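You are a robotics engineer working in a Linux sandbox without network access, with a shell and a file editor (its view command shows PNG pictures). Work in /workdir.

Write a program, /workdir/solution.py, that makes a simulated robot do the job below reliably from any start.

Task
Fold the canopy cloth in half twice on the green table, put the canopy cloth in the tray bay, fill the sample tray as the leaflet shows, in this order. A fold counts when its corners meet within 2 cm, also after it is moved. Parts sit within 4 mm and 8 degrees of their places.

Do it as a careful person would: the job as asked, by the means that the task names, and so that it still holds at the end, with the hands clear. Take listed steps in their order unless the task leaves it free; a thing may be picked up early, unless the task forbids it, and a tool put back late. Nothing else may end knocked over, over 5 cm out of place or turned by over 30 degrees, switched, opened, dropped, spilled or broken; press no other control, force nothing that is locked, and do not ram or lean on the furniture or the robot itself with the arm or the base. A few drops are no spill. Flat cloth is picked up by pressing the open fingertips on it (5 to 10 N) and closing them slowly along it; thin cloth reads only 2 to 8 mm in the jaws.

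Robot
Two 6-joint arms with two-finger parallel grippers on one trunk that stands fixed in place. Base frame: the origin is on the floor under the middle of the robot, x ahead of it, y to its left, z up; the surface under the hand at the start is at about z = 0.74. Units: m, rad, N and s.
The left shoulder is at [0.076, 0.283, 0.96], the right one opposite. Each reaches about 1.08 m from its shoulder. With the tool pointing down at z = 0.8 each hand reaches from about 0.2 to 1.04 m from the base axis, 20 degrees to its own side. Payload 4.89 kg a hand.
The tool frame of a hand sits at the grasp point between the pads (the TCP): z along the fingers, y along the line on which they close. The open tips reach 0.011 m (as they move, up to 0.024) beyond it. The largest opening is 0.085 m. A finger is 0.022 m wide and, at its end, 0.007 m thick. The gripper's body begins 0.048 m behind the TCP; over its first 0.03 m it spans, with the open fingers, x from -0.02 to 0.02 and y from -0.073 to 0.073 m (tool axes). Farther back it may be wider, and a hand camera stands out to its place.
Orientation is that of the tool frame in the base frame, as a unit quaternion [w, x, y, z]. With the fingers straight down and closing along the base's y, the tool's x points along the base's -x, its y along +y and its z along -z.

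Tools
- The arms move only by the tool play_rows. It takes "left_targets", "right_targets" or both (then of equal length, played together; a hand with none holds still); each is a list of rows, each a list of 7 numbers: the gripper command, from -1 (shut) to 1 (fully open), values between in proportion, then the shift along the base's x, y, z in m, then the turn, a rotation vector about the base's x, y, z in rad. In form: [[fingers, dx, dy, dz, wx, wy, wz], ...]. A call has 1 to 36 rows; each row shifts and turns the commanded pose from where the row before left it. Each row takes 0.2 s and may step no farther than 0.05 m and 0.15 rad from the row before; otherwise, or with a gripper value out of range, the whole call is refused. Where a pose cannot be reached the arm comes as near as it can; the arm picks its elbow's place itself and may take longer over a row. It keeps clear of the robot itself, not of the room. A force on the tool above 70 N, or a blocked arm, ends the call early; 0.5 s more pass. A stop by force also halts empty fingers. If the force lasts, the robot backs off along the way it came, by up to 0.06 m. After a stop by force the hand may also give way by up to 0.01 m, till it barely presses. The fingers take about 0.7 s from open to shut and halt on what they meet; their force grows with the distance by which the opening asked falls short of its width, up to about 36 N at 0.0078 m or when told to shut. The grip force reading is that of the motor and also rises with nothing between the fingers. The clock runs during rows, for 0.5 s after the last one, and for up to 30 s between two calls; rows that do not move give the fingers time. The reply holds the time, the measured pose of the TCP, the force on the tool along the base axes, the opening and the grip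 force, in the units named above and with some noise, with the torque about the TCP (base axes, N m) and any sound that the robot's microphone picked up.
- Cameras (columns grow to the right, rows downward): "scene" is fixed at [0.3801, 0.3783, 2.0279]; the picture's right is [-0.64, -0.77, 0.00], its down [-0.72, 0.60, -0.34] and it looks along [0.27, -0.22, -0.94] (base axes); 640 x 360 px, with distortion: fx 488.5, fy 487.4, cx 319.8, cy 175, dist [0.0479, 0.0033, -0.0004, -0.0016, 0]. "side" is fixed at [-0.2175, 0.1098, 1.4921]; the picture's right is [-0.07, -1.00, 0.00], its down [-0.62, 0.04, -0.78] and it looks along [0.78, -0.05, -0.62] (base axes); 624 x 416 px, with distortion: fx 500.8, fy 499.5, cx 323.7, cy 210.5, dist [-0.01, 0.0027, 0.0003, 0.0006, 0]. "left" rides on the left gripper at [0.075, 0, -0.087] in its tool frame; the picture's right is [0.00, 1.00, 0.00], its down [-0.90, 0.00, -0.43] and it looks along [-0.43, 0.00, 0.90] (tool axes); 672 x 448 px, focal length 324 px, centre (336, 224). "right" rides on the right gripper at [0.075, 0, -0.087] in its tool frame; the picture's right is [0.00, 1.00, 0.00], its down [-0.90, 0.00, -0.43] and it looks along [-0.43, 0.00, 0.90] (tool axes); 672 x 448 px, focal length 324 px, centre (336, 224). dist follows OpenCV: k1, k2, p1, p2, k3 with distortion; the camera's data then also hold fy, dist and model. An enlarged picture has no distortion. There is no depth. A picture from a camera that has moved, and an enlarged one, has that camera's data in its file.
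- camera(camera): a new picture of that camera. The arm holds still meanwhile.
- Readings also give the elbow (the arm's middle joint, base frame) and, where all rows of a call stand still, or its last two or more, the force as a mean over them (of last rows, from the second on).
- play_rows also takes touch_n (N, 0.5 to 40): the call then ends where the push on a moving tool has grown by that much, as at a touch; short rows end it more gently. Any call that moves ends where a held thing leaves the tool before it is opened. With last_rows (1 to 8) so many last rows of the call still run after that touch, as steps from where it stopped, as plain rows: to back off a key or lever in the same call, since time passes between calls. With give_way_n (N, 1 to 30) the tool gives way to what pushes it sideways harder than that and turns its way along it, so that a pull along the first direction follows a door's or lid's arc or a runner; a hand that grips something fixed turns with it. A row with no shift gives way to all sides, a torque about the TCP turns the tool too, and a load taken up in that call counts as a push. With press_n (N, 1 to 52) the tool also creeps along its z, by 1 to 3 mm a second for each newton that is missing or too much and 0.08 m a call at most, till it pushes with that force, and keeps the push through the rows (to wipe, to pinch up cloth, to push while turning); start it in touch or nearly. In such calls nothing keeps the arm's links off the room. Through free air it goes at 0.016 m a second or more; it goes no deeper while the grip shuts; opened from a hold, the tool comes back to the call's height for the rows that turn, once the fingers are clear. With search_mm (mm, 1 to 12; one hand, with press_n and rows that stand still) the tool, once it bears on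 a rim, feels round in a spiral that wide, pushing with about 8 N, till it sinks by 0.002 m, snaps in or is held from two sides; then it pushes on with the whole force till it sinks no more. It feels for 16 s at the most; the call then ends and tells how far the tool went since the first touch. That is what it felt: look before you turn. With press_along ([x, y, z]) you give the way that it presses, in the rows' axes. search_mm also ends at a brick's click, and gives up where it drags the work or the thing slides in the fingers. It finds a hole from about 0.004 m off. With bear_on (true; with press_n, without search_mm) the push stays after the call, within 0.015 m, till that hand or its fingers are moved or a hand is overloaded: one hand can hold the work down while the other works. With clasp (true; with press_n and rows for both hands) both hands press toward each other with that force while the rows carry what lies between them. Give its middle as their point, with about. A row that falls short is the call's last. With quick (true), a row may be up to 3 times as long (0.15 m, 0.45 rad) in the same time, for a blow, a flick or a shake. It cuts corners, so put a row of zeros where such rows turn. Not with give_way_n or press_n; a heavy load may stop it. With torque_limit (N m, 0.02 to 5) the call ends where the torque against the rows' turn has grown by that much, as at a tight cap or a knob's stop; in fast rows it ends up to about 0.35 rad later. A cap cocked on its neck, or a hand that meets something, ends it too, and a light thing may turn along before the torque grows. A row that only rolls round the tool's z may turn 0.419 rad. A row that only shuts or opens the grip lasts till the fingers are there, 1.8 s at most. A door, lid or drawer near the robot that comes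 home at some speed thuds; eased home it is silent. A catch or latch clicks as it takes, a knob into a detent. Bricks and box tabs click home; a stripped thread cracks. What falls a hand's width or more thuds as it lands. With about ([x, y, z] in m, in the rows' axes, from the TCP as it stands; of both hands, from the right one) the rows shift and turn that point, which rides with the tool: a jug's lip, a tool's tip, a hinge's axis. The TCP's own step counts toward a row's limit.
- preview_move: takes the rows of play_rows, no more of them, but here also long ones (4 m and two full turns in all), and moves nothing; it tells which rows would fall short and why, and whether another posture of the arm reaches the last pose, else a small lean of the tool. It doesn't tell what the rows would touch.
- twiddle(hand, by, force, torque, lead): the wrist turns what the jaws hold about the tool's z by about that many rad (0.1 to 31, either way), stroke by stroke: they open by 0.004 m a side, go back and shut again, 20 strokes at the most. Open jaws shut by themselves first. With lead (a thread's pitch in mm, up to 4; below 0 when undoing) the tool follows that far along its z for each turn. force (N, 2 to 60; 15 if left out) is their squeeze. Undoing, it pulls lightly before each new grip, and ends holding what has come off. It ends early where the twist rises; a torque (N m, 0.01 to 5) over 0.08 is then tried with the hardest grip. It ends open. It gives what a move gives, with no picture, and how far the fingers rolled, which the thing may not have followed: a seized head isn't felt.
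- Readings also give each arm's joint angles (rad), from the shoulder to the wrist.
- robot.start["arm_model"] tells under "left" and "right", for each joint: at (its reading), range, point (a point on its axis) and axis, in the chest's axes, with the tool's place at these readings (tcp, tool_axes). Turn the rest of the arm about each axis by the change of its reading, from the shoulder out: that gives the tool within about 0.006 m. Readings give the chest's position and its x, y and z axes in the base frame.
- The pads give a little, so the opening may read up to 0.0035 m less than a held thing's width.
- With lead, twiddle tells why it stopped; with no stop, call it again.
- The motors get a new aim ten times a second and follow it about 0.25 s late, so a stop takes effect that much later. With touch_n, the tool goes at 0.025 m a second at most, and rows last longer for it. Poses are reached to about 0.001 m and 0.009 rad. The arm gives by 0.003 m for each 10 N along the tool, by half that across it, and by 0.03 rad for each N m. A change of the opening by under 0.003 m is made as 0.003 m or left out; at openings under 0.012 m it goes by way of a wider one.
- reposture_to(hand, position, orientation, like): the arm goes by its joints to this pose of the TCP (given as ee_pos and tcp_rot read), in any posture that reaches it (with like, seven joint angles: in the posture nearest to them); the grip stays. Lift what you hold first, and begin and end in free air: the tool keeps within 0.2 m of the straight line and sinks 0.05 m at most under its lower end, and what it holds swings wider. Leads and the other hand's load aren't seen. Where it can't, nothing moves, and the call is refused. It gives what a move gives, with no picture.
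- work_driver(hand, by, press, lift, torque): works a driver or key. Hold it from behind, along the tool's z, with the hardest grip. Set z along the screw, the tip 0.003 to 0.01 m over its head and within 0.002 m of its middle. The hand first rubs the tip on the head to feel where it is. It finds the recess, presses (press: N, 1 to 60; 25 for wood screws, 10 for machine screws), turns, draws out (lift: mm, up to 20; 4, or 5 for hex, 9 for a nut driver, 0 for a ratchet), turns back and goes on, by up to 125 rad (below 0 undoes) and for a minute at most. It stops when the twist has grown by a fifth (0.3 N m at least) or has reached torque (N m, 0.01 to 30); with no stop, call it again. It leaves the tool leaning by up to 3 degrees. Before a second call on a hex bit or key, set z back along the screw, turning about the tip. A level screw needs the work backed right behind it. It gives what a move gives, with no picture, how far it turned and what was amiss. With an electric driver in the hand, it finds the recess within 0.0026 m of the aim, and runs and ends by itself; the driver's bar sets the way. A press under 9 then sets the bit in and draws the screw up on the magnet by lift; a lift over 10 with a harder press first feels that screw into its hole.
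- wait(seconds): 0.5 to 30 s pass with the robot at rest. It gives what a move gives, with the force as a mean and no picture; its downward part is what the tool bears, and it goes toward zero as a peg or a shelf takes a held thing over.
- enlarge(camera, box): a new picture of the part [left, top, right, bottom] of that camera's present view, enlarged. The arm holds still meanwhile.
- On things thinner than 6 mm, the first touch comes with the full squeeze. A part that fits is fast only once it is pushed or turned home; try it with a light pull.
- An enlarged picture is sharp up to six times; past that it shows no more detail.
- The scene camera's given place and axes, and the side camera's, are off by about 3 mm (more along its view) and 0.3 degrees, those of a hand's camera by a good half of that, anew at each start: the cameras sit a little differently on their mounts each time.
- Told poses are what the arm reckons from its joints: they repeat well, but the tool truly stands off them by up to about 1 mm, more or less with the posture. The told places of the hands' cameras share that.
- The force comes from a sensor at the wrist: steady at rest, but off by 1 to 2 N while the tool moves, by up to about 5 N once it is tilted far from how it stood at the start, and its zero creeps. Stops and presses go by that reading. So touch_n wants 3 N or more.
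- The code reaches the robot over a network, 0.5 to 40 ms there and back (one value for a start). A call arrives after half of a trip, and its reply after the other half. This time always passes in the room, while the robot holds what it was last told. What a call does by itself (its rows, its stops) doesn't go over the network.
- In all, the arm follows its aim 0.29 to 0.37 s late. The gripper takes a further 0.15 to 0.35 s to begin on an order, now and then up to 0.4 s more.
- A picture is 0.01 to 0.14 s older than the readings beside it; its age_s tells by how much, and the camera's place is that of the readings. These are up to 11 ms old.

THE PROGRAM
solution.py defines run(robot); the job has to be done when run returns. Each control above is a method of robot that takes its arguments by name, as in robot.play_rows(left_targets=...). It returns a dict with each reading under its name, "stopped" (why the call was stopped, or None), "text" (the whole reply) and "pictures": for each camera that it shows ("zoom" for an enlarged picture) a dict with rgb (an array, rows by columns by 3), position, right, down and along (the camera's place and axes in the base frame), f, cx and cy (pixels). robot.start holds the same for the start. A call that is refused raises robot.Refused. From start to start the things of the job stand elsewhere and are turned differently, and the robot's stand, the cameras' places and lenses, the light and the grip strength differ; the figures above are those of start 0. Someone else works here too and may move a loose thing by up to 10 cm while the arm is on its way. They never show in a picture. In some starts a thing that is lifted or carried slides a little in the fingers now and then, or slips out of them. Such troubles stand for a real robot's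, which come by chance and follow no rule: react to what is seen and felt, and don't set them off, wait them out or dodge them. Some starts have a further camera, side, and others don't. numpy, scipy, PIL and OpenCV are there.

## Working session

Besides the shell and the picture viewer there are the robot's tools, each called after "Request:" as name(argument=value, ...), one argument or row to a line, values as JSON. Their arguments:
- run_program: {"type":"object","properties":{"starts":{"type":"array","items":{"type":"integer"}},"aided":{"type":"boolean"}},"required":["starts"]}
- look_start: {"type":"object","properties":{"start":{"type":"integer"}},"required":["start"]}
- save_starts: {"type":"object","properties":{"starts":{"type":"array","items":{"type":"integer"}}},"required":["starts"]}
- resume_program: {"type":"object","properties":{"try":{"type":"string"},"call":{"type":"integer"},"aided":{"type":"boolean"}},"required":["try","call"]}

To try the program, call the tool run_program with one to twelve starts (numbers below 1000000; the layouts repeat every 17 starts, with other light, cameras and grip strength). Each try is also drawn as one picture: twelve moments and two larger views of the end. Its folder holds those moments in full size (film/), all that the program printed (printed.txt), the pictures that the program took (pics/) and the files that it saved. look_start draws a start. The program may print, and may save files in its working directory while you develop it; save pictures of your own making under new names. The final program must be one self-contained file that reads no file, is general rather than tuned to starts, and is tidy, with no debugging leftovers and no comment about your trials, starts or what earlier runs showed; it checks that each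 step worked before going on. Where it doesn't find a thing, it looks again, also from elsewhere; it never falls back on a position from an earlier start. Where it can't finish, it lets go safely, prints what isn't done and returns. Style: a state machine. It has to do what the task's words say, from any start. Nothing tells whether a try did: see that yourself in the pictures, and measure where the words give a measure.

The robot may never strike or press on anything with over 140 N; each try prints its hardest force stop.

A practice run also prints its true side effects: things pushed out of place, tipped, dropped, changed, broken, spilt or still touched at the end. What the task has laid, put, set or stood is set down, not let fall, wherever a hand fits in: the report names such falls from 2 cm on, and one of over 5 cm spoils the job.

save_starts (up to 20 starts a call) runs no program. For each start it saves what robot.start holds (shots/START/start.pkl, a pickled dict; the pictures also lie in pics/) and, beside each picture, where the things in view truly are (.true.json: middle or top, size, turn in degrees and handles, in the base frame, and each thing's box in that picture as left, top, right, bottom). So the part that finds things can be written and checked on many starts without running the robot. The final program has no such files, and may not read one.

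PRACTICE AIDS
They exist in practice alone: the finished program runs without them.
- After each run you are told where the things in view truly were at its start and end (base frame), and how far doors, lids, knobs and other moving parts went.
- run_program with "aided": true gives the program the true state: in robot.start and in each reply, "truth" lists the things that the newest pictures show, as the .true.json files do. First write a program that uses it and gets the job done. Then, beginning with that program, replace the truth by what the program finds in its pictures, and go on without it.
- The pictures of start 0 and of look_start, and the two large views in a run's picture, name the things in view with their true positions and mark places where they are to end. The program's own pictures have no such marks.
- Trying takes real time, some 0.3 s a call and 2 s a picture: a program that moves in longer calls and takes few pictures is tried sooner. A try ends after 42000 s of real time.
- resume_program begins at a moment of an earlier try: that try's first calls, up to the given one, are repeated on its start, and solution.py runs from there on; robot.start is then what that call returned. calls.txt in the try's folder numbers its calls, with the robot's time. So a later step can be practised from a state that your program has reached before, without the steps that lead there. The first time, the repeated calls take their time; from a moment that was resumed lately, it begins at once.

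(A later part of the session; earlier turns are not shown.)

```bash
cd /workdir; cat src/a_base.py
```

```text
import collections
import copy

import cv2
import numpy as np
from scipy import ndimage, optimize
from scipy.spatial.transform import Rotation

HANDS = ("left", "right")
OUTWARD = {"left": -1.0, "right": 1.0}
UP = np.array([0.0, 0.0, 1.0])
FINGERS_DOWN = Rotation.from_quat([0, 1, 0, 0])
JAW_MAX = 0.085
LENS = np.array([0.075, 0.0, -0.087])
SIGHT = np.array([-0.18, 0.0, 0.984])


# ---------------------------------------------------------------- geometry

def norm(v):
    return float(np.linalg.norm(v))


def unit(v):
    v = np.asarray(v, float)
    return v / max(norm(v), 1e-9)


def wrap(angle, period=2 * np.pi):
    return (angle + period / 2) % period - period / 2


def heading(v):
    return float(np.arctan2(v[1], v[0]))


def toward(angle):
    return np.array([np.cos(angle), np.sin(angle)])


def left_of(v):
    return np.array([-v[1], v[0]])


def turned(v, angle):
    return np.asarray(v) @ np.array([toward(angle), left_of(toward(angle))])


def at(xy, z):
    return np.array([xy[0], xy[1], z], float)


class Frame:
    """A level frame, given by its origin and turn in the frame that it is based on."""

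    def __init__(self, origin, yaw):
        self.origin = np.array(origin, float)
        self.yaw = float(yaw)
        self.axes = Rotation.from_euler("z", yaw).as_matrix()

    def to_base(self, p):
        return self.origin + np.asarray(p) @ self.axes.T

    def from_base(self, p):
        return (np.asarray(p) - self.origin) @ self.axes

    def nudged(self, x, y, yaw, z=0.0):
        return Frame(self.origin + [x, y, z], self.yaw + yaw)


class Pose:
    """A tool pose: place, turn about the upright, and the lean of the fingers.

    With no lean the hand's camera sits opposite to toward(yaw) and the jaws
    close across it. The lean is a level vector: where the fingers point, in rad.
    """

    def __init__(self, p, yaw, lean=(0.0, 0.0)):
        self.p = np.array(p, float)
        self.yaw = float(yaw)
        self.lean = np.array(lean, float)
        tilt = Rotation.from_rotvec([self.lean[1], -self.lean[0], 0.0])
        self.rot = tilt * Rotation.from_rotvec(self.yaw * UP) * FINGERS_DOWN
        self.axes = self.rot.as_matrix()

    @staticmethod
    def of(p, rot):
        z = rot.apply(UP)
        lean = unit(z[:2]) * np.arccos(np.clip(-z[2], -1, 1))
        level = Rotation.from_rotvec([-lean[1], lean[0], 0.0]) * rot
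        return Pose(p, heading(level.apply([-1.0, 0, 0])), lean)

    def moved(self, shift):
        return Pose(self.p + shift, self.yaw, self.lean)

    def backed(self, distance):
        return self.moved(-distance * self.axes[:, 2])

    def placed(self, p):
        return Pose(p, self.yaw, self.lean)

    def blend(self, other, s):
        return Pose(self.p + s * (other.p - self.p), self.yaw + s * (other.yaw - self.yaw),
                    self.lean + s * (other.lean - self.lean))


class View:
    """A picture with its camera's data, in a given frame."""

    def __init__(self, picture, frame):
        self.rgb = np.asarray(picture["rgb"])
        self.height, self.width = self.rgb.shape[:2]
        self.eye = frame.from_base(picture["position"])
        axes = np.array([picture[k] for k in ("right", "down", "along")], float) @ frame.axes
        self.axes = Rotation.from_matrix(axes).as_matrix()
        self.focal = np.array([picture["f"], picture.get("fy", picture["f"])], float)
        self.centre = np.array([picture["cx"], picture["cy"]], float) - 0.5
        self.dist = np.array(picture.get("dist", np.zeros(5)), float)
        self.free = np.pad(np.ones((self.height - 4, self.width - 4), np.uint8), 2)

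    def remounted(self, error):
        """The same picture from a camera that is shifted and turned by error, in its own axes."""
        view = copy.copy(self)
        view.eye = self.eye + error[:3] @ self.axes
        view.axes = Rotation.from_rotvec(error[3:]).as_matrix() @ self.axes
        return view

    def _bend(self, n):
        k1, k2, p1, p2, k3 = self.dist[:5]
        x, y = n[..., 0], n[..., 1]
        r2 = np.minimum(x * x + y * y, 3.0)
        k = 1 + r2 * (k1 + r2 * (k2 + r2 * k3))
        return np.stack([x * k + 2 * p1 * x * y + p2 * (r2 + 2 * x * x),
                         y * k + p1 * (r2 + 2 * y * y) + 2 * p2 * x * y], -1)

    def pixel(self, points):
        c = (np.asarray(points, float) - self.eye) @ self.axes.T
        n = c[..., :2] / np.maximum(c[..., 2:], 1e-4)
        return (self._bend(n) if self.dist.any() else n) * self.focal + self.centre

    def ray(self, pixels):
        seen = (np.asarray(pixels, float) - self.centre) / self.focal
        n = seen
        if self.dist.any():
            for _ in range(6):
                n = n + seen - self._bend(n)
        return np.concatenate([n, np.ones_like(n[..., :1])], -1) @ self.axes

    def ground(self, pixels, z=0.0):
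        ray = self.ray(pixels)
        return self.eye + ray * ((z - self.eye[2]) / ray[..., 2:])

    def shows(self, points):
        uv = np.round(np.clip(self.pixel(points), 0, [self.width - 1, self.height - 1])).astype(int)
        return self.free[uv[..., 1], uv[..., 0]] > 0

    def hide(self, points):
        """Marks what lies behind the hull of these points as not seen."""
        points = points[(points - self.eye) @ self.axes[2] > 0.01]
        if len(points) > 2:
            hull = cv2.convexHull(np.clip(self.pixel(points), -9999, 9999).astype(np.int32))
            cv2.fillConvexPoly(self.free, hull, 0)
            cv2.polylines(self.free, [hull], True, 0, int(self.focal[0] / 30))

    def sample(self, points, image=None):
        """The picture's values at a 2-D array of points; 0 outside of it."""
        uv = np.clip(self.pixel(points), -9, 9999).astype(np.float32)
        return cv2.remap(self.rgb if image is None else image, uv[..., 0], uv[..., 1], cv2.INTER_LINEAR)


class Grid:
    """A raster over the table: columns along x, rows along y."""

    def __init__(self, low, high, step):
        self.low, self.step = np.array(low, float), step
        self.size = np.round((np.array(high) - self.low) / step).astype(int) + 1

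    def points(self, z=0.0):
        x, y = np.meshgrid(*(self.low[k] + self.step * np.arange(self.size[k]) for k in (0, 1)))
        return np.stack([x, y, np.full_like(x, z)], -1)

    def cell(self, xy):
        return (np.asarray(xy)[..., :2] - self.low) / self.step

    def place(self, cells):
        return self.low + self.step * np.asarray(cells)

    def read(self, image, xy):
        cells = self.cell(xy)
        return ndimage.map_coordinates(image, [cells[..., 1], cells[..., 0]], order=1, output=float)


class Block:
    """Something in the way: an upright prism over a rectangle with round corners."""

    def __init__(self, centre, size, top, yaw=0.0, radius=0.0):
        self.centre, self.half = np.array(centre[:2], float), np.array(size, float) / 2
        self.top, self.radius = top, radius
        self.axes = np.array([toward(yaw), left_of(toward(yaw))])

    def beside(self, points):
        out = np.abs((points[..., :2] - self.centre) @ self.axes.T) - self.half
        return np.linalg.norm(np.maximum(out, 0), axis=-1) + np.minimum(out.max(-1), 0) - self.radius

    def gap(self, points):
        beside, above = self.beside(points), points[..., 2] - self.top
        return np.hypot(np.maximum(beside, 0), np.maximum(above, 0)) + np.minimum(np.maximum(beside, above), 0)


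# ---------------------------------------------------------------- the robot

def finger_length(opening):
    """How far the fingertips reach beyond the TCP."""
    return float(np.interp(opening, [0, 0.045, 0.065, JAW_MAX], [0.0235, 0.0225, 0.019, 0.012]))


def hand_outline(opening):
    """Points on the outside of the fingers, and of the rest of the hand, in tool axes."""
    def skin(profile):
        rings = np.vstack([np.linspace(a, b, 5) for a, b in zip(profile, profile[1:])])
        return np.vstack([rings * [x, y, 1] for x in (-1, 0, 1) for y in (-1, 1)])

    half, tip = opening / 2, finger_length(opening)
    knuckle = 0.061 + 0.1 * opening, -0.061 - 0.29 * opening
    fingers = skin([(0.011, half, tip - 0.037), (0.011, half, tip), (0.011, half + 0.007, tip),
                    (0.008, half + 0.013, tip - 0.006), (0.008, half + 0.013, tip - 0.036)])
    body = skin([(0.014, half + 0.014, tip - 0.038), (0.014, half + 0.031, tip - 0.045),
                 (0.014, *knuckle), (0.037, 0.03, -0.1), (0.037, 0.03, -0.15)])
    palm = skin([(0.019, 0.0, -0.047), (0.019, 0.025, -0.047)])
    camera = [(x, y, z) for x, z in ((0.088, -0.082), (0.066, -0.092), (0.097, -0.103), (-0.052, -0.082))
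              for y in (-0.013, 0.013)]
    return fingers, np.vstack([body, palm, camera])


class Arm:
    """What one arm can reach, from the robot's own model of it."""

    THICK = 0.07

    def __init__(self, start, hand):
        model = start["arm_model"][hand]
        point = np.array(model["point"]) + start["chest position"]
        tcp = np.array(model["tcp"]) + start["chest position"]
        across = np.array(model["axis"][1])
        self.root = at(point[0], point[1][2])
        self.upper = norm(np.cross(point[3] - point[1], across))
        self.fore = norm(np.cross(point[4] - point[3], across))
        self.offset = float((point[5] - point[0]) @ across)
        self.wrist = float((point[6] - point[5]) @ np.cross(across, UP))
        self.tool = norm(np.cross(tcp - point[5], model["axis"][5]))

    def posture(self, p, axes):
        """The share of its length that the arm stretches, the wrist's roll, and points along the arm."""
        x, _, z = axes.T
        head = p - self.tool * z
        bearing = self.bearing(head)
        ahead = at(toward(bearing), 0)
        outward = unit(np.cross(z, np.cross(UP, ahead)))
        wrist = head - self.wrist * outward
        far, high = (wrist - self.root) @ ahead, wrist[2] - self.root[2]
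        span = np.hypot(far, high)
        rise = np.arctan2(high, far) + np.arccos(np.clip(
            (self.upper ** 2 + span ** 2 - self.fore ** 2) / (2 * self.upper * span), -1, 1))
        elbow = self.root + self.upper * (np.cos(rise) * ahead + np.sin(rise) * UP)
        end = self.root + far * ahead + high * UP
        spine = np.vstack([np.linspace(elbow, end, 6), (end + wrist) / 2, wrist, wrist - 0.03 * outward, head])
        roll = np.arctan2(np.cross(-x, outward) @ z, -x @ outward)
        return float(span / (self.upper + self.fore)), float(roll), spine

    def bearing(self, p):
        w = p - self.root
        return heading(w) - float(np.arcsin(np.clip(self.offset / max(norm(w[:2]), 1e-6), -1, 1)))


class Rig:
    """Moves and pictures, in the frame of the work place."""

    STRETCH = 0.978
    ROLL = 2.9

    def __init__(self, robot):
        self.robot = robot
        self.last = robot.start
        self.arms = {hand: Arm(robot.start, hand) for hand in HANDS}
        self.jaws = {hand: JAW_MAX for hand in HANDS}
        self.frame = Frame([0, 0, 0], 0)
        self.mounts = {hand: np.zeros(6) for hand in HANDS}
        self.blocks = {}

    def call(self, control, **arguments):
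        reply = getattr(self.robot, control)(**arguments)
        if "left_ee_pos" in reply:
            self.last = reply
        return reply

    def view(self, camera, box=None):
        """A new picture, or that part of it enlarged."""
        if box is None:
            picture = self.call("camera", camera=camera)["pictures"][camera]
        else:
            picture = self.call("enlarge", camera=camera, box=[int(round(v)) for v in box])["pictures"]["zoom"]
        view = View(picture, self.frame)
        if camera in HANDS:
            pose = self.pose(camera)
            fingers, body = hand_outline(self.width(camera))
            for part in (fingers, body[body[:, 0] < 0.02]):
                for side in (-1, 1):
                    view.hide(pose.p + part[part[:, 1] * side >= 0] @ pose.axes.T)
            view = view.remounted(self.mounts[camera])
        return view

    def wait(self, seconds):
        self.call("wait", seconds=seconds)

    def width(self, hand):
        return self.last[hand + "_width"]

    def force(self, hand):
        return np.array(self.last[hand + "_contact_force"]) @ self.frame.axes

    def pose(self, hand):
        w, x, y, z = self.last[hand + "_tcp_rot"]
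        rot = Rotation.from_euler("z", -self.frame.yaw) * Rotation.from_quat([x, y, z, w])
        return Pose.of(self.frame.from_base(self.last[hand + "_ee_pos"]), rot)

    def tip(self, hand):
        pose = self.pose(hand)
        return pose.p + finger_length(self.width(hand)) * pose.axes[:, 2]

    def posture(self, hand, pose):
        stretch, roll, spine = self.arms[hand].posture(self.frame.to_base(pose.p), self.frame.axes @ pose.axes)
        return stretch, roll, self.frame.from_base(spine)

    def bearing(self, hand, p):
        """The yaw at which the hand at p has its camera toward the arm."""
        return self.arms[hand].bearing(self.frame.to_base(p)) - self.frame.yaw

    def reaches(self, hand, pose):
        stretch, roll, _ = self.posture(hand, pose)
        return stretch <= self.STRETCH and abs(roll) <= self.ROLL

    def room(self, hand, pose, opening=0.0, without=()):
        """The least gap between the hand or its arm and the known things; fingers may touch the table."""
        fingers, body = (pose.p + points @ pose.axes.T for points in hand_outline(opening))
        spine = self.posture(hand, pose)[2]
        gaps = [1.0]
        for name, block in self.blocks.items():
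            if name not in without:
                gaps += [block.gap(body).min(), block.gap(spine).min() - Arm.THICK]
                if name != "table":
                    gaps.append(block.gap(fingers).min())
        return float(min(gaps))

    def apart(self, poses):
        """The least distance between the middle lines of the two arms at these poses."""
        left, right = (self.posture(hand, poses[hand])[2] for hand in HANDS)
        return float(np.linalg.norm(left[:, None] - right, axis=-1).min())

    def tipped(self, hand, tip, yaw, lean=(0.0, 0.0), way=None, opening=0.0, most=1.1):
        """The pose with the fingertips at tip that leans no farther along way than the reach needs, or None."""
        way = toward(self.bearing(hand, tip)) if way is None else way
        for more in np.arange(0.0, most, 0.04):
            pose = Pose(tip, yaw, np.asarray(lean) + more * way)
            pose = pose.moved(-finger_length(opening) * pose.axes[:, 2])
            if self.reaches(hand, pose):
                return pose
        return None

    def facing(self, hand, target, distance, yaw=None):
        """The steepest pose from which the hand's camera has the target in the free part of its picture."""
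        way = self.bearing(hand, target)
        for lean in np.arange(0.0, 1.1, 0.05):
            pose = Pose(target, way if yaw is None else yaw, lean * toward(way))
            pose = pose.moved(-pose.axes @ (LENS + distance * SIGHT))
            if self.reaches(hand, pose):
                break
        return pose

    def _unwound(self, hand, pose):
        bearing = self.bearing(hand, pose.p)
        return Pose(pose.p, bearing + wrap(pose.yaw - bearing), pose.lean)

    def move(self, paths, speed=0.22, turn=0.7, jaws=None, **options):
        """Takes each hand through its list of poses, both in step; True unless it was stopped."""
        for hand, opening in (jaws or {}).items():
            self.jaws[hand] = opening
        paths = {hand: [self._unwound(hand, pose) for pose in [self.pose(hand)] + list(path)]
                 for hand, path in paths.items()}
        legs = len(next(iter(paths.values()))) - 1
        spans = [max(max(norm(p[k + 1].p - p[k].p) / speed,
                         (abs(p[k + 1].yaw - p[k].yaw) + norm(p[k + 1].lean - p[k].lean)) / turn, 1e-6)
                     for p in paths.values()) for k in range(legs)]
        ends = np.concatenate([[0], np.cumsum(spans)])
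        count = int(np.ceil(ends[-1] / 0.2))
        pace = np.ones(count) if count < 3 else np.array([0.35, 0.75] + [1.0] * (count - 2) + [0.7, 0.3])
        marks = np.interp(np.cumsum(pace) / pace.sum() * ends[-1], ends, np.arange(legs + 1))
        rows = {}
        for hand, path in paths.items():
            poses = [path[0]]
            for mark in marks:
                k = min(int(mark), legs - 1)
                poses.append(path[k].blend(path[k + 1], mark - k))
            rows[hand] = [self.row(hand, b.p - a.p, (b.rot * a.rot.inv()).as_rotvec())
                          for a, b in zip(poses, poses[1:])]
        return self.play(rows, **options)

    def go(self, hand, *poses, jaws=None, **options):
        return self.move({hand: poses}, jaws=None if jaws is None else {hand: jaws}, **options)

    def rest(self, hand):
        """A pose in which the hand is out of the other's way."""
        root = self.frame.from_base(self.arms[hand].root)[:2]
        p = at(root + 0.48 * unit([0.6 * OUTWARD[hand], -0.15] - root), 0.3)
        return self.tipped(hand, p, self.bearing(hand, p))

    def make_way(self, hand, pose, jaws=None):
        """Takes the hand to a pose in free air, and the other hand to its rest."""
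        other = HANDS[hand == "left"]
        paths = {hand: [pose]}
        if norm(self.pose(other).p - self.rest(other).p) > 0.02:
            paths[other] = [self.rest(other)]
            if norm((self.pose(other).p - pose.p)[:2]) < 0.25:
                self.move({other: paths.pop(other)})
        return self.move(paths, jaws=None if jaws is None else {hand: jaws})

    def row(self, hand, shift=(0, 0, 0), spin=(0, 0, 0), jaws=None):
        opening = self.jaws[hand] if jaws is None else jaws
        command = np.clip(2 * opening / JAW_MAX - 1, -1, 1)
        return [float(v) for v in (command, *self.frame.axes @ shift, *self.frame.axes @ spin)]

    def play(self, rows, **options):
        count = len(next(iter(rows.values())))
        for first in range(0, count, 36):
            part = {hand + "_targets": r[first:first + 36] for hand, r in rows.items()}
            if self.call("play_rows", **part, **options)["stopped"]:
                return False
        return True

    def set_jaws(self, jaws):
        self.jaws.update(jaws)
        self.play({hand: [self.row(hand)] for hand in jaws})
```

```bash
cd /workdir; cat src/c_sheet.py; cat src/g_job.py; cat src/dbg.py
```

```text
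# ---------------------------------------------------------------- seeing the cloth

SIDE = 0.28
STRIPE_INSETS = (0.022, 0.033)
STRIPE_WIDTH = 0.012
STRIPE_PITCH = 0.056


class Tip:
    """A point of the cloth's outline, its two edges, and how like one of its own corners it looks."""

    def __init__(self, xy, edges, likeness):
        self.xy, self.edges, self.likeness = xy, edges, likeness
        self.inward = unit(edges[0] + edges[1])
        self.angle = float(np.arccos(np.clip(edges[0] @ edges[1], -1, 1)))


class Sheet:
    """The cloth as one picture shows it, mapped onto the table."""

    def __init__(self, view, centre, reach, tray, height=0.003):
        self.grid = Grid(np.asarray(centre[:2]) - reach, np.asarray(centre[:2]) + reach, 0.001)
        points = self.grid.points(height)
        self.rgb = view.sample(points)
        self.seen = ndimage.binary_erosion(view.shows(points)) & inside(points, TABLE + [0.0, 0.2])
        self.on_green = (points[..., 1] > FRONT + 0.003) & (tray.block().beside(points) > 0.008)
        red, green, blue = log_colours(self.rgb, 1.0).transpose(2, 0, 1)
        self.stripes = green - blue + 1.5 * (green - red)
        self.mask = self._cut_out(blue - green, blue - red)
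        self.area = self.mask.sum() * self.grid.step ** 2
        self.found = self.area > 0.006
        if self.found:
            rows, columns = np.nonzero(self.mask)
            self.middle = self.grid.place([columns.mean(), rows.mean()])
            self.whole = not (ndimage.binary_dilation(self.mask, iterations=3) & ~self.seen).any()
            self.outline = self._trace()
            self.depth = cv2.distanceTransform(self.mask.astype(np.uint8), cv2.DIST_L2, 5) * self.grid.step

    def _cut_out(self, blueness, depth):
        if not self.seen.any():
            return self.seen
        table = self.seen & (blueness < np.percentile(blueness[self.seen], 10) + 0.08)
        blueness, depth = blueness - np.median(blueness[table]), depth - np.median(depth[table])
        sure = self.seen & (blueness > 0.55) & (depth > 0.5)
        likely = (sure | self.seen & self.on_green & (blueness > 0.4) & (depth > 0.22)).astype(np.uint8)
        labels, count = ndimage.label(cv2.morphologyEx(likely, cv2.MORPH_OPEN, np.ones((3, 3), np.uint8)))
        votes = np.bincount(labels[sure], minlength=count + 1)
        votes[0] = 0
        if votes.max() < 200:
            return np.zeros_like(sure)
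        return ndimage.binary_fill_holes(labels == votes.argmax())

    def _trace(self):
        """The outline, counter-clockwise, a point to each millimetre."""
        contours, _ = cv2.findContours(self.mask.astype(np.uint8), cv2.RETR_EXTERNAL, cv2.CHAIN_APPROX_NONE)
        line = max(contours, key=len)
        line = line[::1 if cv2.contourArea(line, oriented=True) > 0 else -1, 0].astype(float)
        line = ndimage.gaussian_filter1d(line, 1.0, axis=0, mode="wrap")
        along = np.concatenate([[0], np.cumsum(np.linalg.norm(np.diff(line, axis=0), axis=1))])
        marks = np.arange(0, along[-1], 1.0)
        return self.grid.place(np.stack([np.interp(marks, along, line[:, k]) for k in (0, 1)], -1))

    def covers(self, xy):
        return self.grid.read(self.mask.astype(np.float32), xy)

    def unmoved(self, view):
        """Whether another picture still shows the table around the outline, and not within it."""
        green = greenness(view.rgb)
        inward = (np.roll(self.outline, -5, 0) - np.roll(self.outline, 5, 0)) @ [[0, 100], [-100, 0]]
        within, around = (np.column_stack([self.outline + shift * inward, np.full(len(inward), 0.004)])[None]
                          for shift in (0.008, -0.008))
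        colours = log_colours(view.sample(around))
        wrong = (view.sample(within, green) > 0.6) | (colours[..., 2] - colours[..., 0] > 0.7)
        seen = view.shows(within) & view.shows(around)
        return (wrong & seen).sum() <= 0.12 * seen.sum()

    def corners(self):
        """Where four straight lines along its sides meet, counter-clockwise from the near left."""
        box = cv2.boxPoints(cv2.minAreaRect(self.outline.astype(np.float32))).astype(float)
        box = np.array(sorted(box, key=lambda corner: heading(corner - box.mean(0))))
        for _ in range(2):
            lines = []
            for a, b in zip(box, np.roll(box, -1, 0)):
                along, off = turned(self.outline - a, -heading(b - a)).T
                near = (np.abs(along / norm(b - a) - 0.5) < 0.42) & (off < 0.045)
                if near.sum() < 20:
                    return box
                lines.append(cv2.fitLine(self.outline[near].astype(np.float32), cv2.DIST_L1, 0, 1e-4, 1e-3).ravel())
            normals = np.array([left_of(line[:2]) for line in lines])
            offsets = np.array([normal @ line[2:] for normal, line in zip(normals, lines)])
            box = np.array([np.linalg.lstsq(normals[[k - 1, k]], offsets[[k - 1, k]], rcond=None)[0] for k in range(4)])
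        return box

    def sides(self):
        """The lengths of its near, right, far and left sides."""
        corners = self.corners()
        return np.linalg.norm(np.roll(corners, -1, 0) - corners, axis=1)

    def flaws(self):
        """How far each corner falls short of that of the cloth laid flat."""
        short = np.maximum(SIDE - self.sides(), 0)
        missing = np.linalg.norm(self.outline - self.corners()[:, None], axis=-1).min(1)
        return missing + 0.6 * np.maximum(short, np.roll(short, 1))

    def stripe_offset(self, xy, way, band=0.01):
        """How far from xy, along way, the nearest stripe crosses."""
        steps = np.linspace(-STRIPE_PITCH, STRIPE_PITCH, 113)
        patch = xy + steps[:, None, None] * way + np.linspace(-band, band, 21)[None, :, None] * left_of(way)
        profile = self.grid.read(self.stripes, patch).mean(1) * np.hanning(len(steps))
        return float(np.angle(profile @ np.exp(2j * np.pi * steps / STRIPE_PITCH))) * STRIPE_PITCH / (2 * np.pi)

    def carried_to(self, other, turn):
        """The map of places on this sheet to those on the other, which is it after a slide and about this turn."""
        rows, columns = np.nonzero(self.mask[::6, ::6])
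        spots = self.grid.place(6 * np.column_stack([columns, rows])) - self.middle
        turn = max(turn + np.radians(np.arange(-45, 46, 5)),
                   key=lambda t: other.covers(other.middle + turned(spots, t)).mean() - 0.03 * abs(t - turn))
        return lambda xy: other.middle + turned(xy - self.middle, turn)

    def _angles(self, span):
        back, on = (np.roll(self.outline, k, 0) - self.outline for k in (span, -span))
        return np.arctan2(on[:, 0] * back[:, 1] - on[:, 1] * back[:, 0], (on * back).sum(1)) % (2 * np.pi)

    def tips(self):
        line = self.outline
        angle = np.minimum(self._angles(18), self._angles(45) + 0.1)
        sharpest = (angle == ndimage.minimum_filter1d(angle, 31, mode="wrap")) & (angle < 2.35)
        clear = ndimage.binary_erosion(self.seen, iterations=6).astype(np.float32)
        tips = []
        for k in np.nonzero(sharpest & (self.grid.read(clear, line) > 0.5))[0]:
            edges = [unit(line[(k + sense * 30) % len(line)] - line[(k + sense * 4) % len(line)]) for sense in (1, -1)]
            xy = line[k] - 0.001 * unit(edges[0] + edges[1])
            tips.append(Tip(xy, edges, self._corner_likeness(xy, edges)))
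        return tips

    def _corner_likeness(self, xy, edges):
        """At its own corners, the cloth's first stripes cross at set distances from both edges."""
        steps = np.arange(0.004, 0.047, 0.002)
        patch = xy + steps[:, None, None] * edges[0] + steps[None, :, None] * edges[1]
        inside = self.covers(patch) > 0.5
        if inside.mean() < 0.7:
            return 0.0
        seen = self.grid.read(self.stripes, patch)[inside]
        seen = unit(seen - seen.mean())
        insets = np.arange(0.014, 0.04, 0.0015)
        trust = np.exp(-0.5 * (np.abs(insets[:, None] + 0.001 - STRIPE_INSETS).min(1) / 0.007) ** 2)
        bands = np.clip((STRIPE_WIDTH / 2 - np.abs(steps - insets[:, None])) / 0.005 + 0.5, 0, 1)
        drawn = np.maximum(bands[:, None, :, None], bands[None, :, None, :])[:, :, inside]
        drawn = drawn - drawn.mean(-1, keepdims=True)
        match = drawn @ seen / (np.linalg.norm(drawn, axis=-1) + 1e-9)
        square = np.exp(-0.5 * (np.arcsin(np.clip(edges[0] @ edges[1], -1, 1)) / 0.45) ** 2)
        return float(max((match * trust * trust[:, None]).max(), 0) * square)


# ---------------------------------------------------------------- the job

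class Job:
    """The state machine: each state does one step, checks it and returns the next state."""

    OVERVIEW = (121, 0, 551, 287)

    def __init__(self, robot):
        self.rig = Rig(robot)
        self.tray = Tray()
        self.spreader = Spreader(self.rig, self.tray)
        self.folder = Folder(self.rig, self.tray)
        self.sheet = None
        self.cloth_place = np.array([-0.06, -0.13])
        self.smoothed = False
        self.tries = collections.Counter()
        self.undone = []

    def run(self):
        state = self.find_work_place
        while state:
            state = state()

    def spent(self, step, most):
        """Counts a try at this step; True once there have been too many."""
        self.tries[step] += 1
        return self.tries[step] > most

    def give_up(self, reason):
        self.undone.append(reason)
        return self.finish

    # -- the work place

    def find_work_place(self):
        rig = self.rig
        views = [View(rig.robot.start["pictures"]["scene"], rig.frame)]
        frame = find_table(views)
        if frame is None:
            rig.move({hand: [rig.pose(hand).moved(0.15 * UP)] for hand in HANDS})
            frame = find_table([rig.view(camera) for camera in rig.robot.start["pictures"]])
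        if frame is None:
            self.undone.append("the green table was not found")
            return None
        rig.frame = frame
        rig.blocks["table"] = Block((0, 0), TABLE, 0.0)
        rig.blocks["parts"] = Block((0.475, 0.0), (0.26, 0.66), 0.08)
        rig.move({hand: [rig.pose(hand).moved(max(0.32 - rig.pose(hand).p[2], 0) * UP)] for hand in HANDS})
        return self.find_tray

    def find_tray(self):
        rig = self.rig
        for target in ((0.1, -0.08), (0.25, -0.12), (-0.1, -0.1)):
            rig.make_way("left", rig.facing("left", at(target, 0), 0.62, np.pi / 2), JAW_MAX)
            error = table_error(rig.view("left"))
            if error:
                rig.frame = Frame(rig.frame.to_base(error.origin), rig.frame.yaw + error.yaw)
            view = rig.view("left")
            rig.blocks.update(find_leaflet(view))
            if self.tray.search(view):
                return self.calibrate
        return self.give_up("the sample tray was not found")

    def calibrate(self):
        """Finds how each hand's camera sits on its mount, from pictures of the sockets from several sides."""
        rig = self.rig
        for hand in HANDS:
            target, views = self.tray.place([0.0, -0.085], PLATE), []
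            for turn, distance in ((-1.2, 0.42), (-1.2, 0.24), (0.0, 0.24), (1.2, 0.24)):
                rig.make_way(hand, rig.facing(hand, target, distance, rig.bearing(hand, target) + turn), JAW_MAX)
                views.append(rig.view(hand))
            rig.mounts[hand] = self.tray.calibrate(views)
        rig.blocks["tray"] = self.tray.block()
        return self.inspect_flat

    # -- the cloth

    def see_cloth(self, distance=0.6, hand="left"):
        """Looks at the cloth from over it, from elsewhere if need be; False if it is not found."""
        rig = self.rig
        places = [self.cloth_place, (-0.05, -0.15), (0.2, -0.1), (-0.3, -0.1)]
        for _ in range(6):
            if not places:
                break
            place = places.pop(0)
            rig.make_way(hand, rig.facing(hand, at(place, 0), distance, np.pi / 2), JAW_MAX)
            self.sheet = Sheet(rig.view(hand, self.OVERVIEW), place, 0.28, self.tray)
            if self.sheet.found:
                self.cloth_place = self.sheet.middle
                if self.sheet.whole or norm(self.sheet.middle - place) < 0.01 and distance >= 0.6:
                    return True
                places.insert(0, self.sheet.middle)
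            distance = 0.6
        return self.sheet.found

    def inspect_flat(self):
        if not self.see_cloth():
            return self.give_up("the cloth was not found")
        if self.sheet.area < 0.84 * SIDE ** 2:
            return self.spread
        if self.sheet.flaws().max() > 0.008 and not self.smoothed:
            return self.smooth
        allowed = 0.012 + 0.0015 * self.tries["near miss"]
        if self.sheet.flaws().max() <= allowed and self.folder.first_grips(self.sheet):
            return self.fold_once
        self.tries["near miss"] += self.spreader.laid
        return self.spread

    def spread(self):
        place = None if self.spent("spread", 15) else self.spreader.advance(self.sheet)
        if place is None:
            return self.give_up("the cloth could not be spread out")
        self.smoothed = not self.spreader.laid
        self.cloth_place = place
        return self.inspect_flat

    def smooth(self):
        corners, sides, flaws = self.sheet.corners(), self.sheet.sides(), self.sheet.flaws()
        for k in np.nonzero(flaws > 0.008)[0]:
            edges = [unit(corners[j % 4] - corners[k]) for j in (k + 1, k - 1)]
            for length, (along, aside) in zip(sides[[k, k - 1]], (edges, edges[::-1])):
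                if length <= max(SIDE - 0.007, sides[[k, k - 1]].min()):
                    self.spreader.iron(corners[k], along, aside)
        self.smoothed = True
        return self.inspect_flat

    def fold_once(self):
        if self.spent("fold", 6):
            return self.give_up("the cloth could not be folded")
        self.smoothed = False
        if not self.folder.fold_once(self.sheet):
            return self.inspect_flat
        self.cloth_place = np.array([self.folder.right_edge() - 0.14, -0.21])
        return self.fold_again

    def fold_again(self):
        for _ in range(3):
            if not self.see_cloth(0.45) or self.sheet.area > 0.6 * SIDE ** 2:
                break
            if self.folder.fold_again(self.sheet):
                self.cloth_place = np.array([self.folder.right_edge() - 0.13, -0.21])
                return self.bring_to_edge
        return self.inspect_flat

    def bring_to_edge(self):
        if not self.see_cloth(0.35) or self.sheet.area > 0.35 * SIDE ** 2 or not self.folder.to_edge(self.sheet, True):
            return self.inspect_flat
        self.cloth_place = self.rig.tip("left")[:2]
        return self.stow

    def stow(self):
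        if self.spent("stow", 6) or not self.see_cloth(0.35):
            return self.give_up("the cloth could not be put in the bay")
        if abs(self.folder.overhang(self.sheet) - Folder.OVERHANG) > 0.008 and not self.spent("to the edge", 2):
            self.folder.to_edge(self.sheet, False)
            self.cloth_place = self.rig.tip("left")[:2]
            return self.stow
        if not self.folder.stow(self.sheet):
            return self.stow
        self.cloth_place = self.tray.place(BAY)[:2]
        return self.inspect_bay

    def inspect_bay(self):
        hand = self.folder.carrier()
        self.see_cloth(0.35, hand)
        corners = self.sheet.corners()
        for spot in np.linspace(corners[0], corners[1], 3):
            self.folder.pat(spot + 0.016 * np.sign(np.round(corners.mean(0) - spot, 1)))
        self.see_cloth(0.35, hand)
        return self.finish

    def finish(self):
        rig = self.rig
        rig.move({hand: [rig.rest(hand)] for hand in HANDS})
        for reason in self.undone:
            print("Not done:", reason)


def run(robot):
    Job(robot).run()

import pickle, os, traceback
np.set_printoptions(precision=3, suppress=True, linewidth=200)
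def start_no():
    try: return int(os.getcwd().split('start')[-1].split('_')[0].split('/')[0])
    except ValueError: return 0
PlainRig = Rig
class Rig(PlainRig):
    def __init__(s, robot):
        PlainRig.__init__(s, robot); s.T = {}; s.n = 0; s.log = []; s.notes = open('notes.txt', 'w')
        for t in robot.start.get('truth') or []: s.T[t['name']] = t
        for h in HANDS: s.jaws[h] = s.width(h)
    def note(s, *a):
        print(s.n, round(s.last['time']), *a, file=s.notes, flush=True)
    def view(s, camera, box=None):
        v = PlainRig.view(s, camera, box)
        d = dict(v.__dict__); d['rgb'] = cv2.imencode('.png', v.rgb)[1]; d['free'] = cv2.imencode('.png', v.free)[1]
        T = {k: {a: (s.frame.from_base(b) if a in ('centre', 'top', 'own_corners') else b) for a, b in t.items()} for k, t in s.T.items()}
        pickle.dump((d, T, s.frame.yaw, {h: (s.pose(h).p, s.pose(h).yaw, s.pose(h).lean, s.width(h)) for h in HANDS}), open('view_%03d_%s.pkl' % (s.n, camera), 'wb'))
        return v
    def call(s, c, **k):
        r = PlainRig.call(s, c, **k); s.n += 1
        for t in r.get('truth') or []: s.T[t['name']] = t
        if c == 'play_rows':
            s.note(' '.join('%s %s F%s w%.1f' % (h[0], (s.tip(h) * 1000).round(), s.force(h).round(), s.width(h) * 1000) for h in HANDS if h + '_targets' in k), [x for x in k if 'targets' not in x])
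            for l in r['text'].split('\n'):
                if not l.startswith(('time', 'left_', 'right_', 'chest', 'left joints', 'right joints')) and 'as much as was asked' not in l: s.note('  !', l[:200])
        return r
    def corners(s):
        return s.frame.from_base(s.T['canopy cloth']['own_corners']) if 'canopy cloth' in s.T else None
    def cloth(s):
        if 'canopy cloth' not in s.T: return ''
        c = s.T['canopy cloth']; C = s.corners(); D = np.sort(np.linalg.norm(C[:, None] - C, axis=-1)[np.triu_indices(4, 1)])
        return '%s top%d pairs%s' % ((C * 1000).round().astype(int).tolist(), (c['top_z'] - .74) * 1000, (D[[0, 1, 5]] * 1000).round().astype(int).tolist())
    def snap(s, sh, tag):
        s.note('SNAP', tag, s.cloth(), *(('area%.2f' % (sh.area / SIDE ** 2), 'sides', (sh.sides() * 1000).round(), 'flaws', (sh.flaws() * 1000).round()) if sh.found else ()))
        pickle.dump((sh.__dict__ | {'grid': sh.grid.__dict__, 'stripes': sh.stripes.astype(np.float16), 'depth': None}, s.corners()), open('snap_%03d_%s.pkl' % (s.n, tag), 'wb'))
PlainFolder = Folder
class Folder(PlainFolder):
    def _centred(s, pose, sheet, view):
        q = PlainFolder._centred(s, pose, sheet, view); s.rig.note('CENTRE', ((q.p - pose.p) * 1000).round(1), 'lean', q.lean, s.rig.cloth()); return q
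    def pinch(s, grips, force):
        ok = PlainFolder.pinch(s, grips, force)
        for h in grips: s.rig.view(h)
        s.rig.note('PINCHED', s.rig.cloth()); return ok
    def _lay_poses(s, hand, x, yaw):
        r = PlainFolder._lay_poses(s, hand, x, yaw); s.rig.note('LAY', hand, r and r[3].lean); return r
if start_no() % 2: Spreader.YAWS = ((90, 270), (180,))
class DJob(Job):
    def see_cloth(s, *a):
        ok = Job.see_cloth(s, *a); s.rig.snap(s.sheet, s.before[:9] + '-' + s.now[:9])
        if ok: s.hist.append('%.2f' % (s.sheet.area / SIDE ** 2) + ('/%d' % (s.sheet.flaws().max() * 1000) if s.sheet.area > .84 * SIDE ** 2 else ''))
        if s.now not in ('inspect_flat',) and s.rig.cloth(): s.hist.append(s.rig.cloth().split('pairs')[1].replace(' ', ''))
        return ok
    def run(s, state=None, stop=()):
        state = state or s.find_work_place; s.hist = []; s.now = ''
        try:
            while state and state.__name__ not in stop:
                s.before, s.now = s.now, state.__name__; s.rig.note('STATE', s.now, s.rig.mounts if s.before == 'calibrate' else '')
                if s.now not in ('inspect_flat', 'find_work_place', 'find_tray', 'calibrate', 'spread'): s.hist.append(s.now)
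                state = state()
                if s.now in ('bring_to_edge', 'fold_again') and state == s.inspect_flat: break
                if s.now == 'spread': s.hist.append('s' if s.spreader.slid else 'P%d' % len(s.spreader.known) if s.spreader.laid else 'miss')
        except Exception: print(traceback.format_exc()[-900:])
        print(' '.join(s.hist))
def run(robot):
    DJob(robot).run()
```

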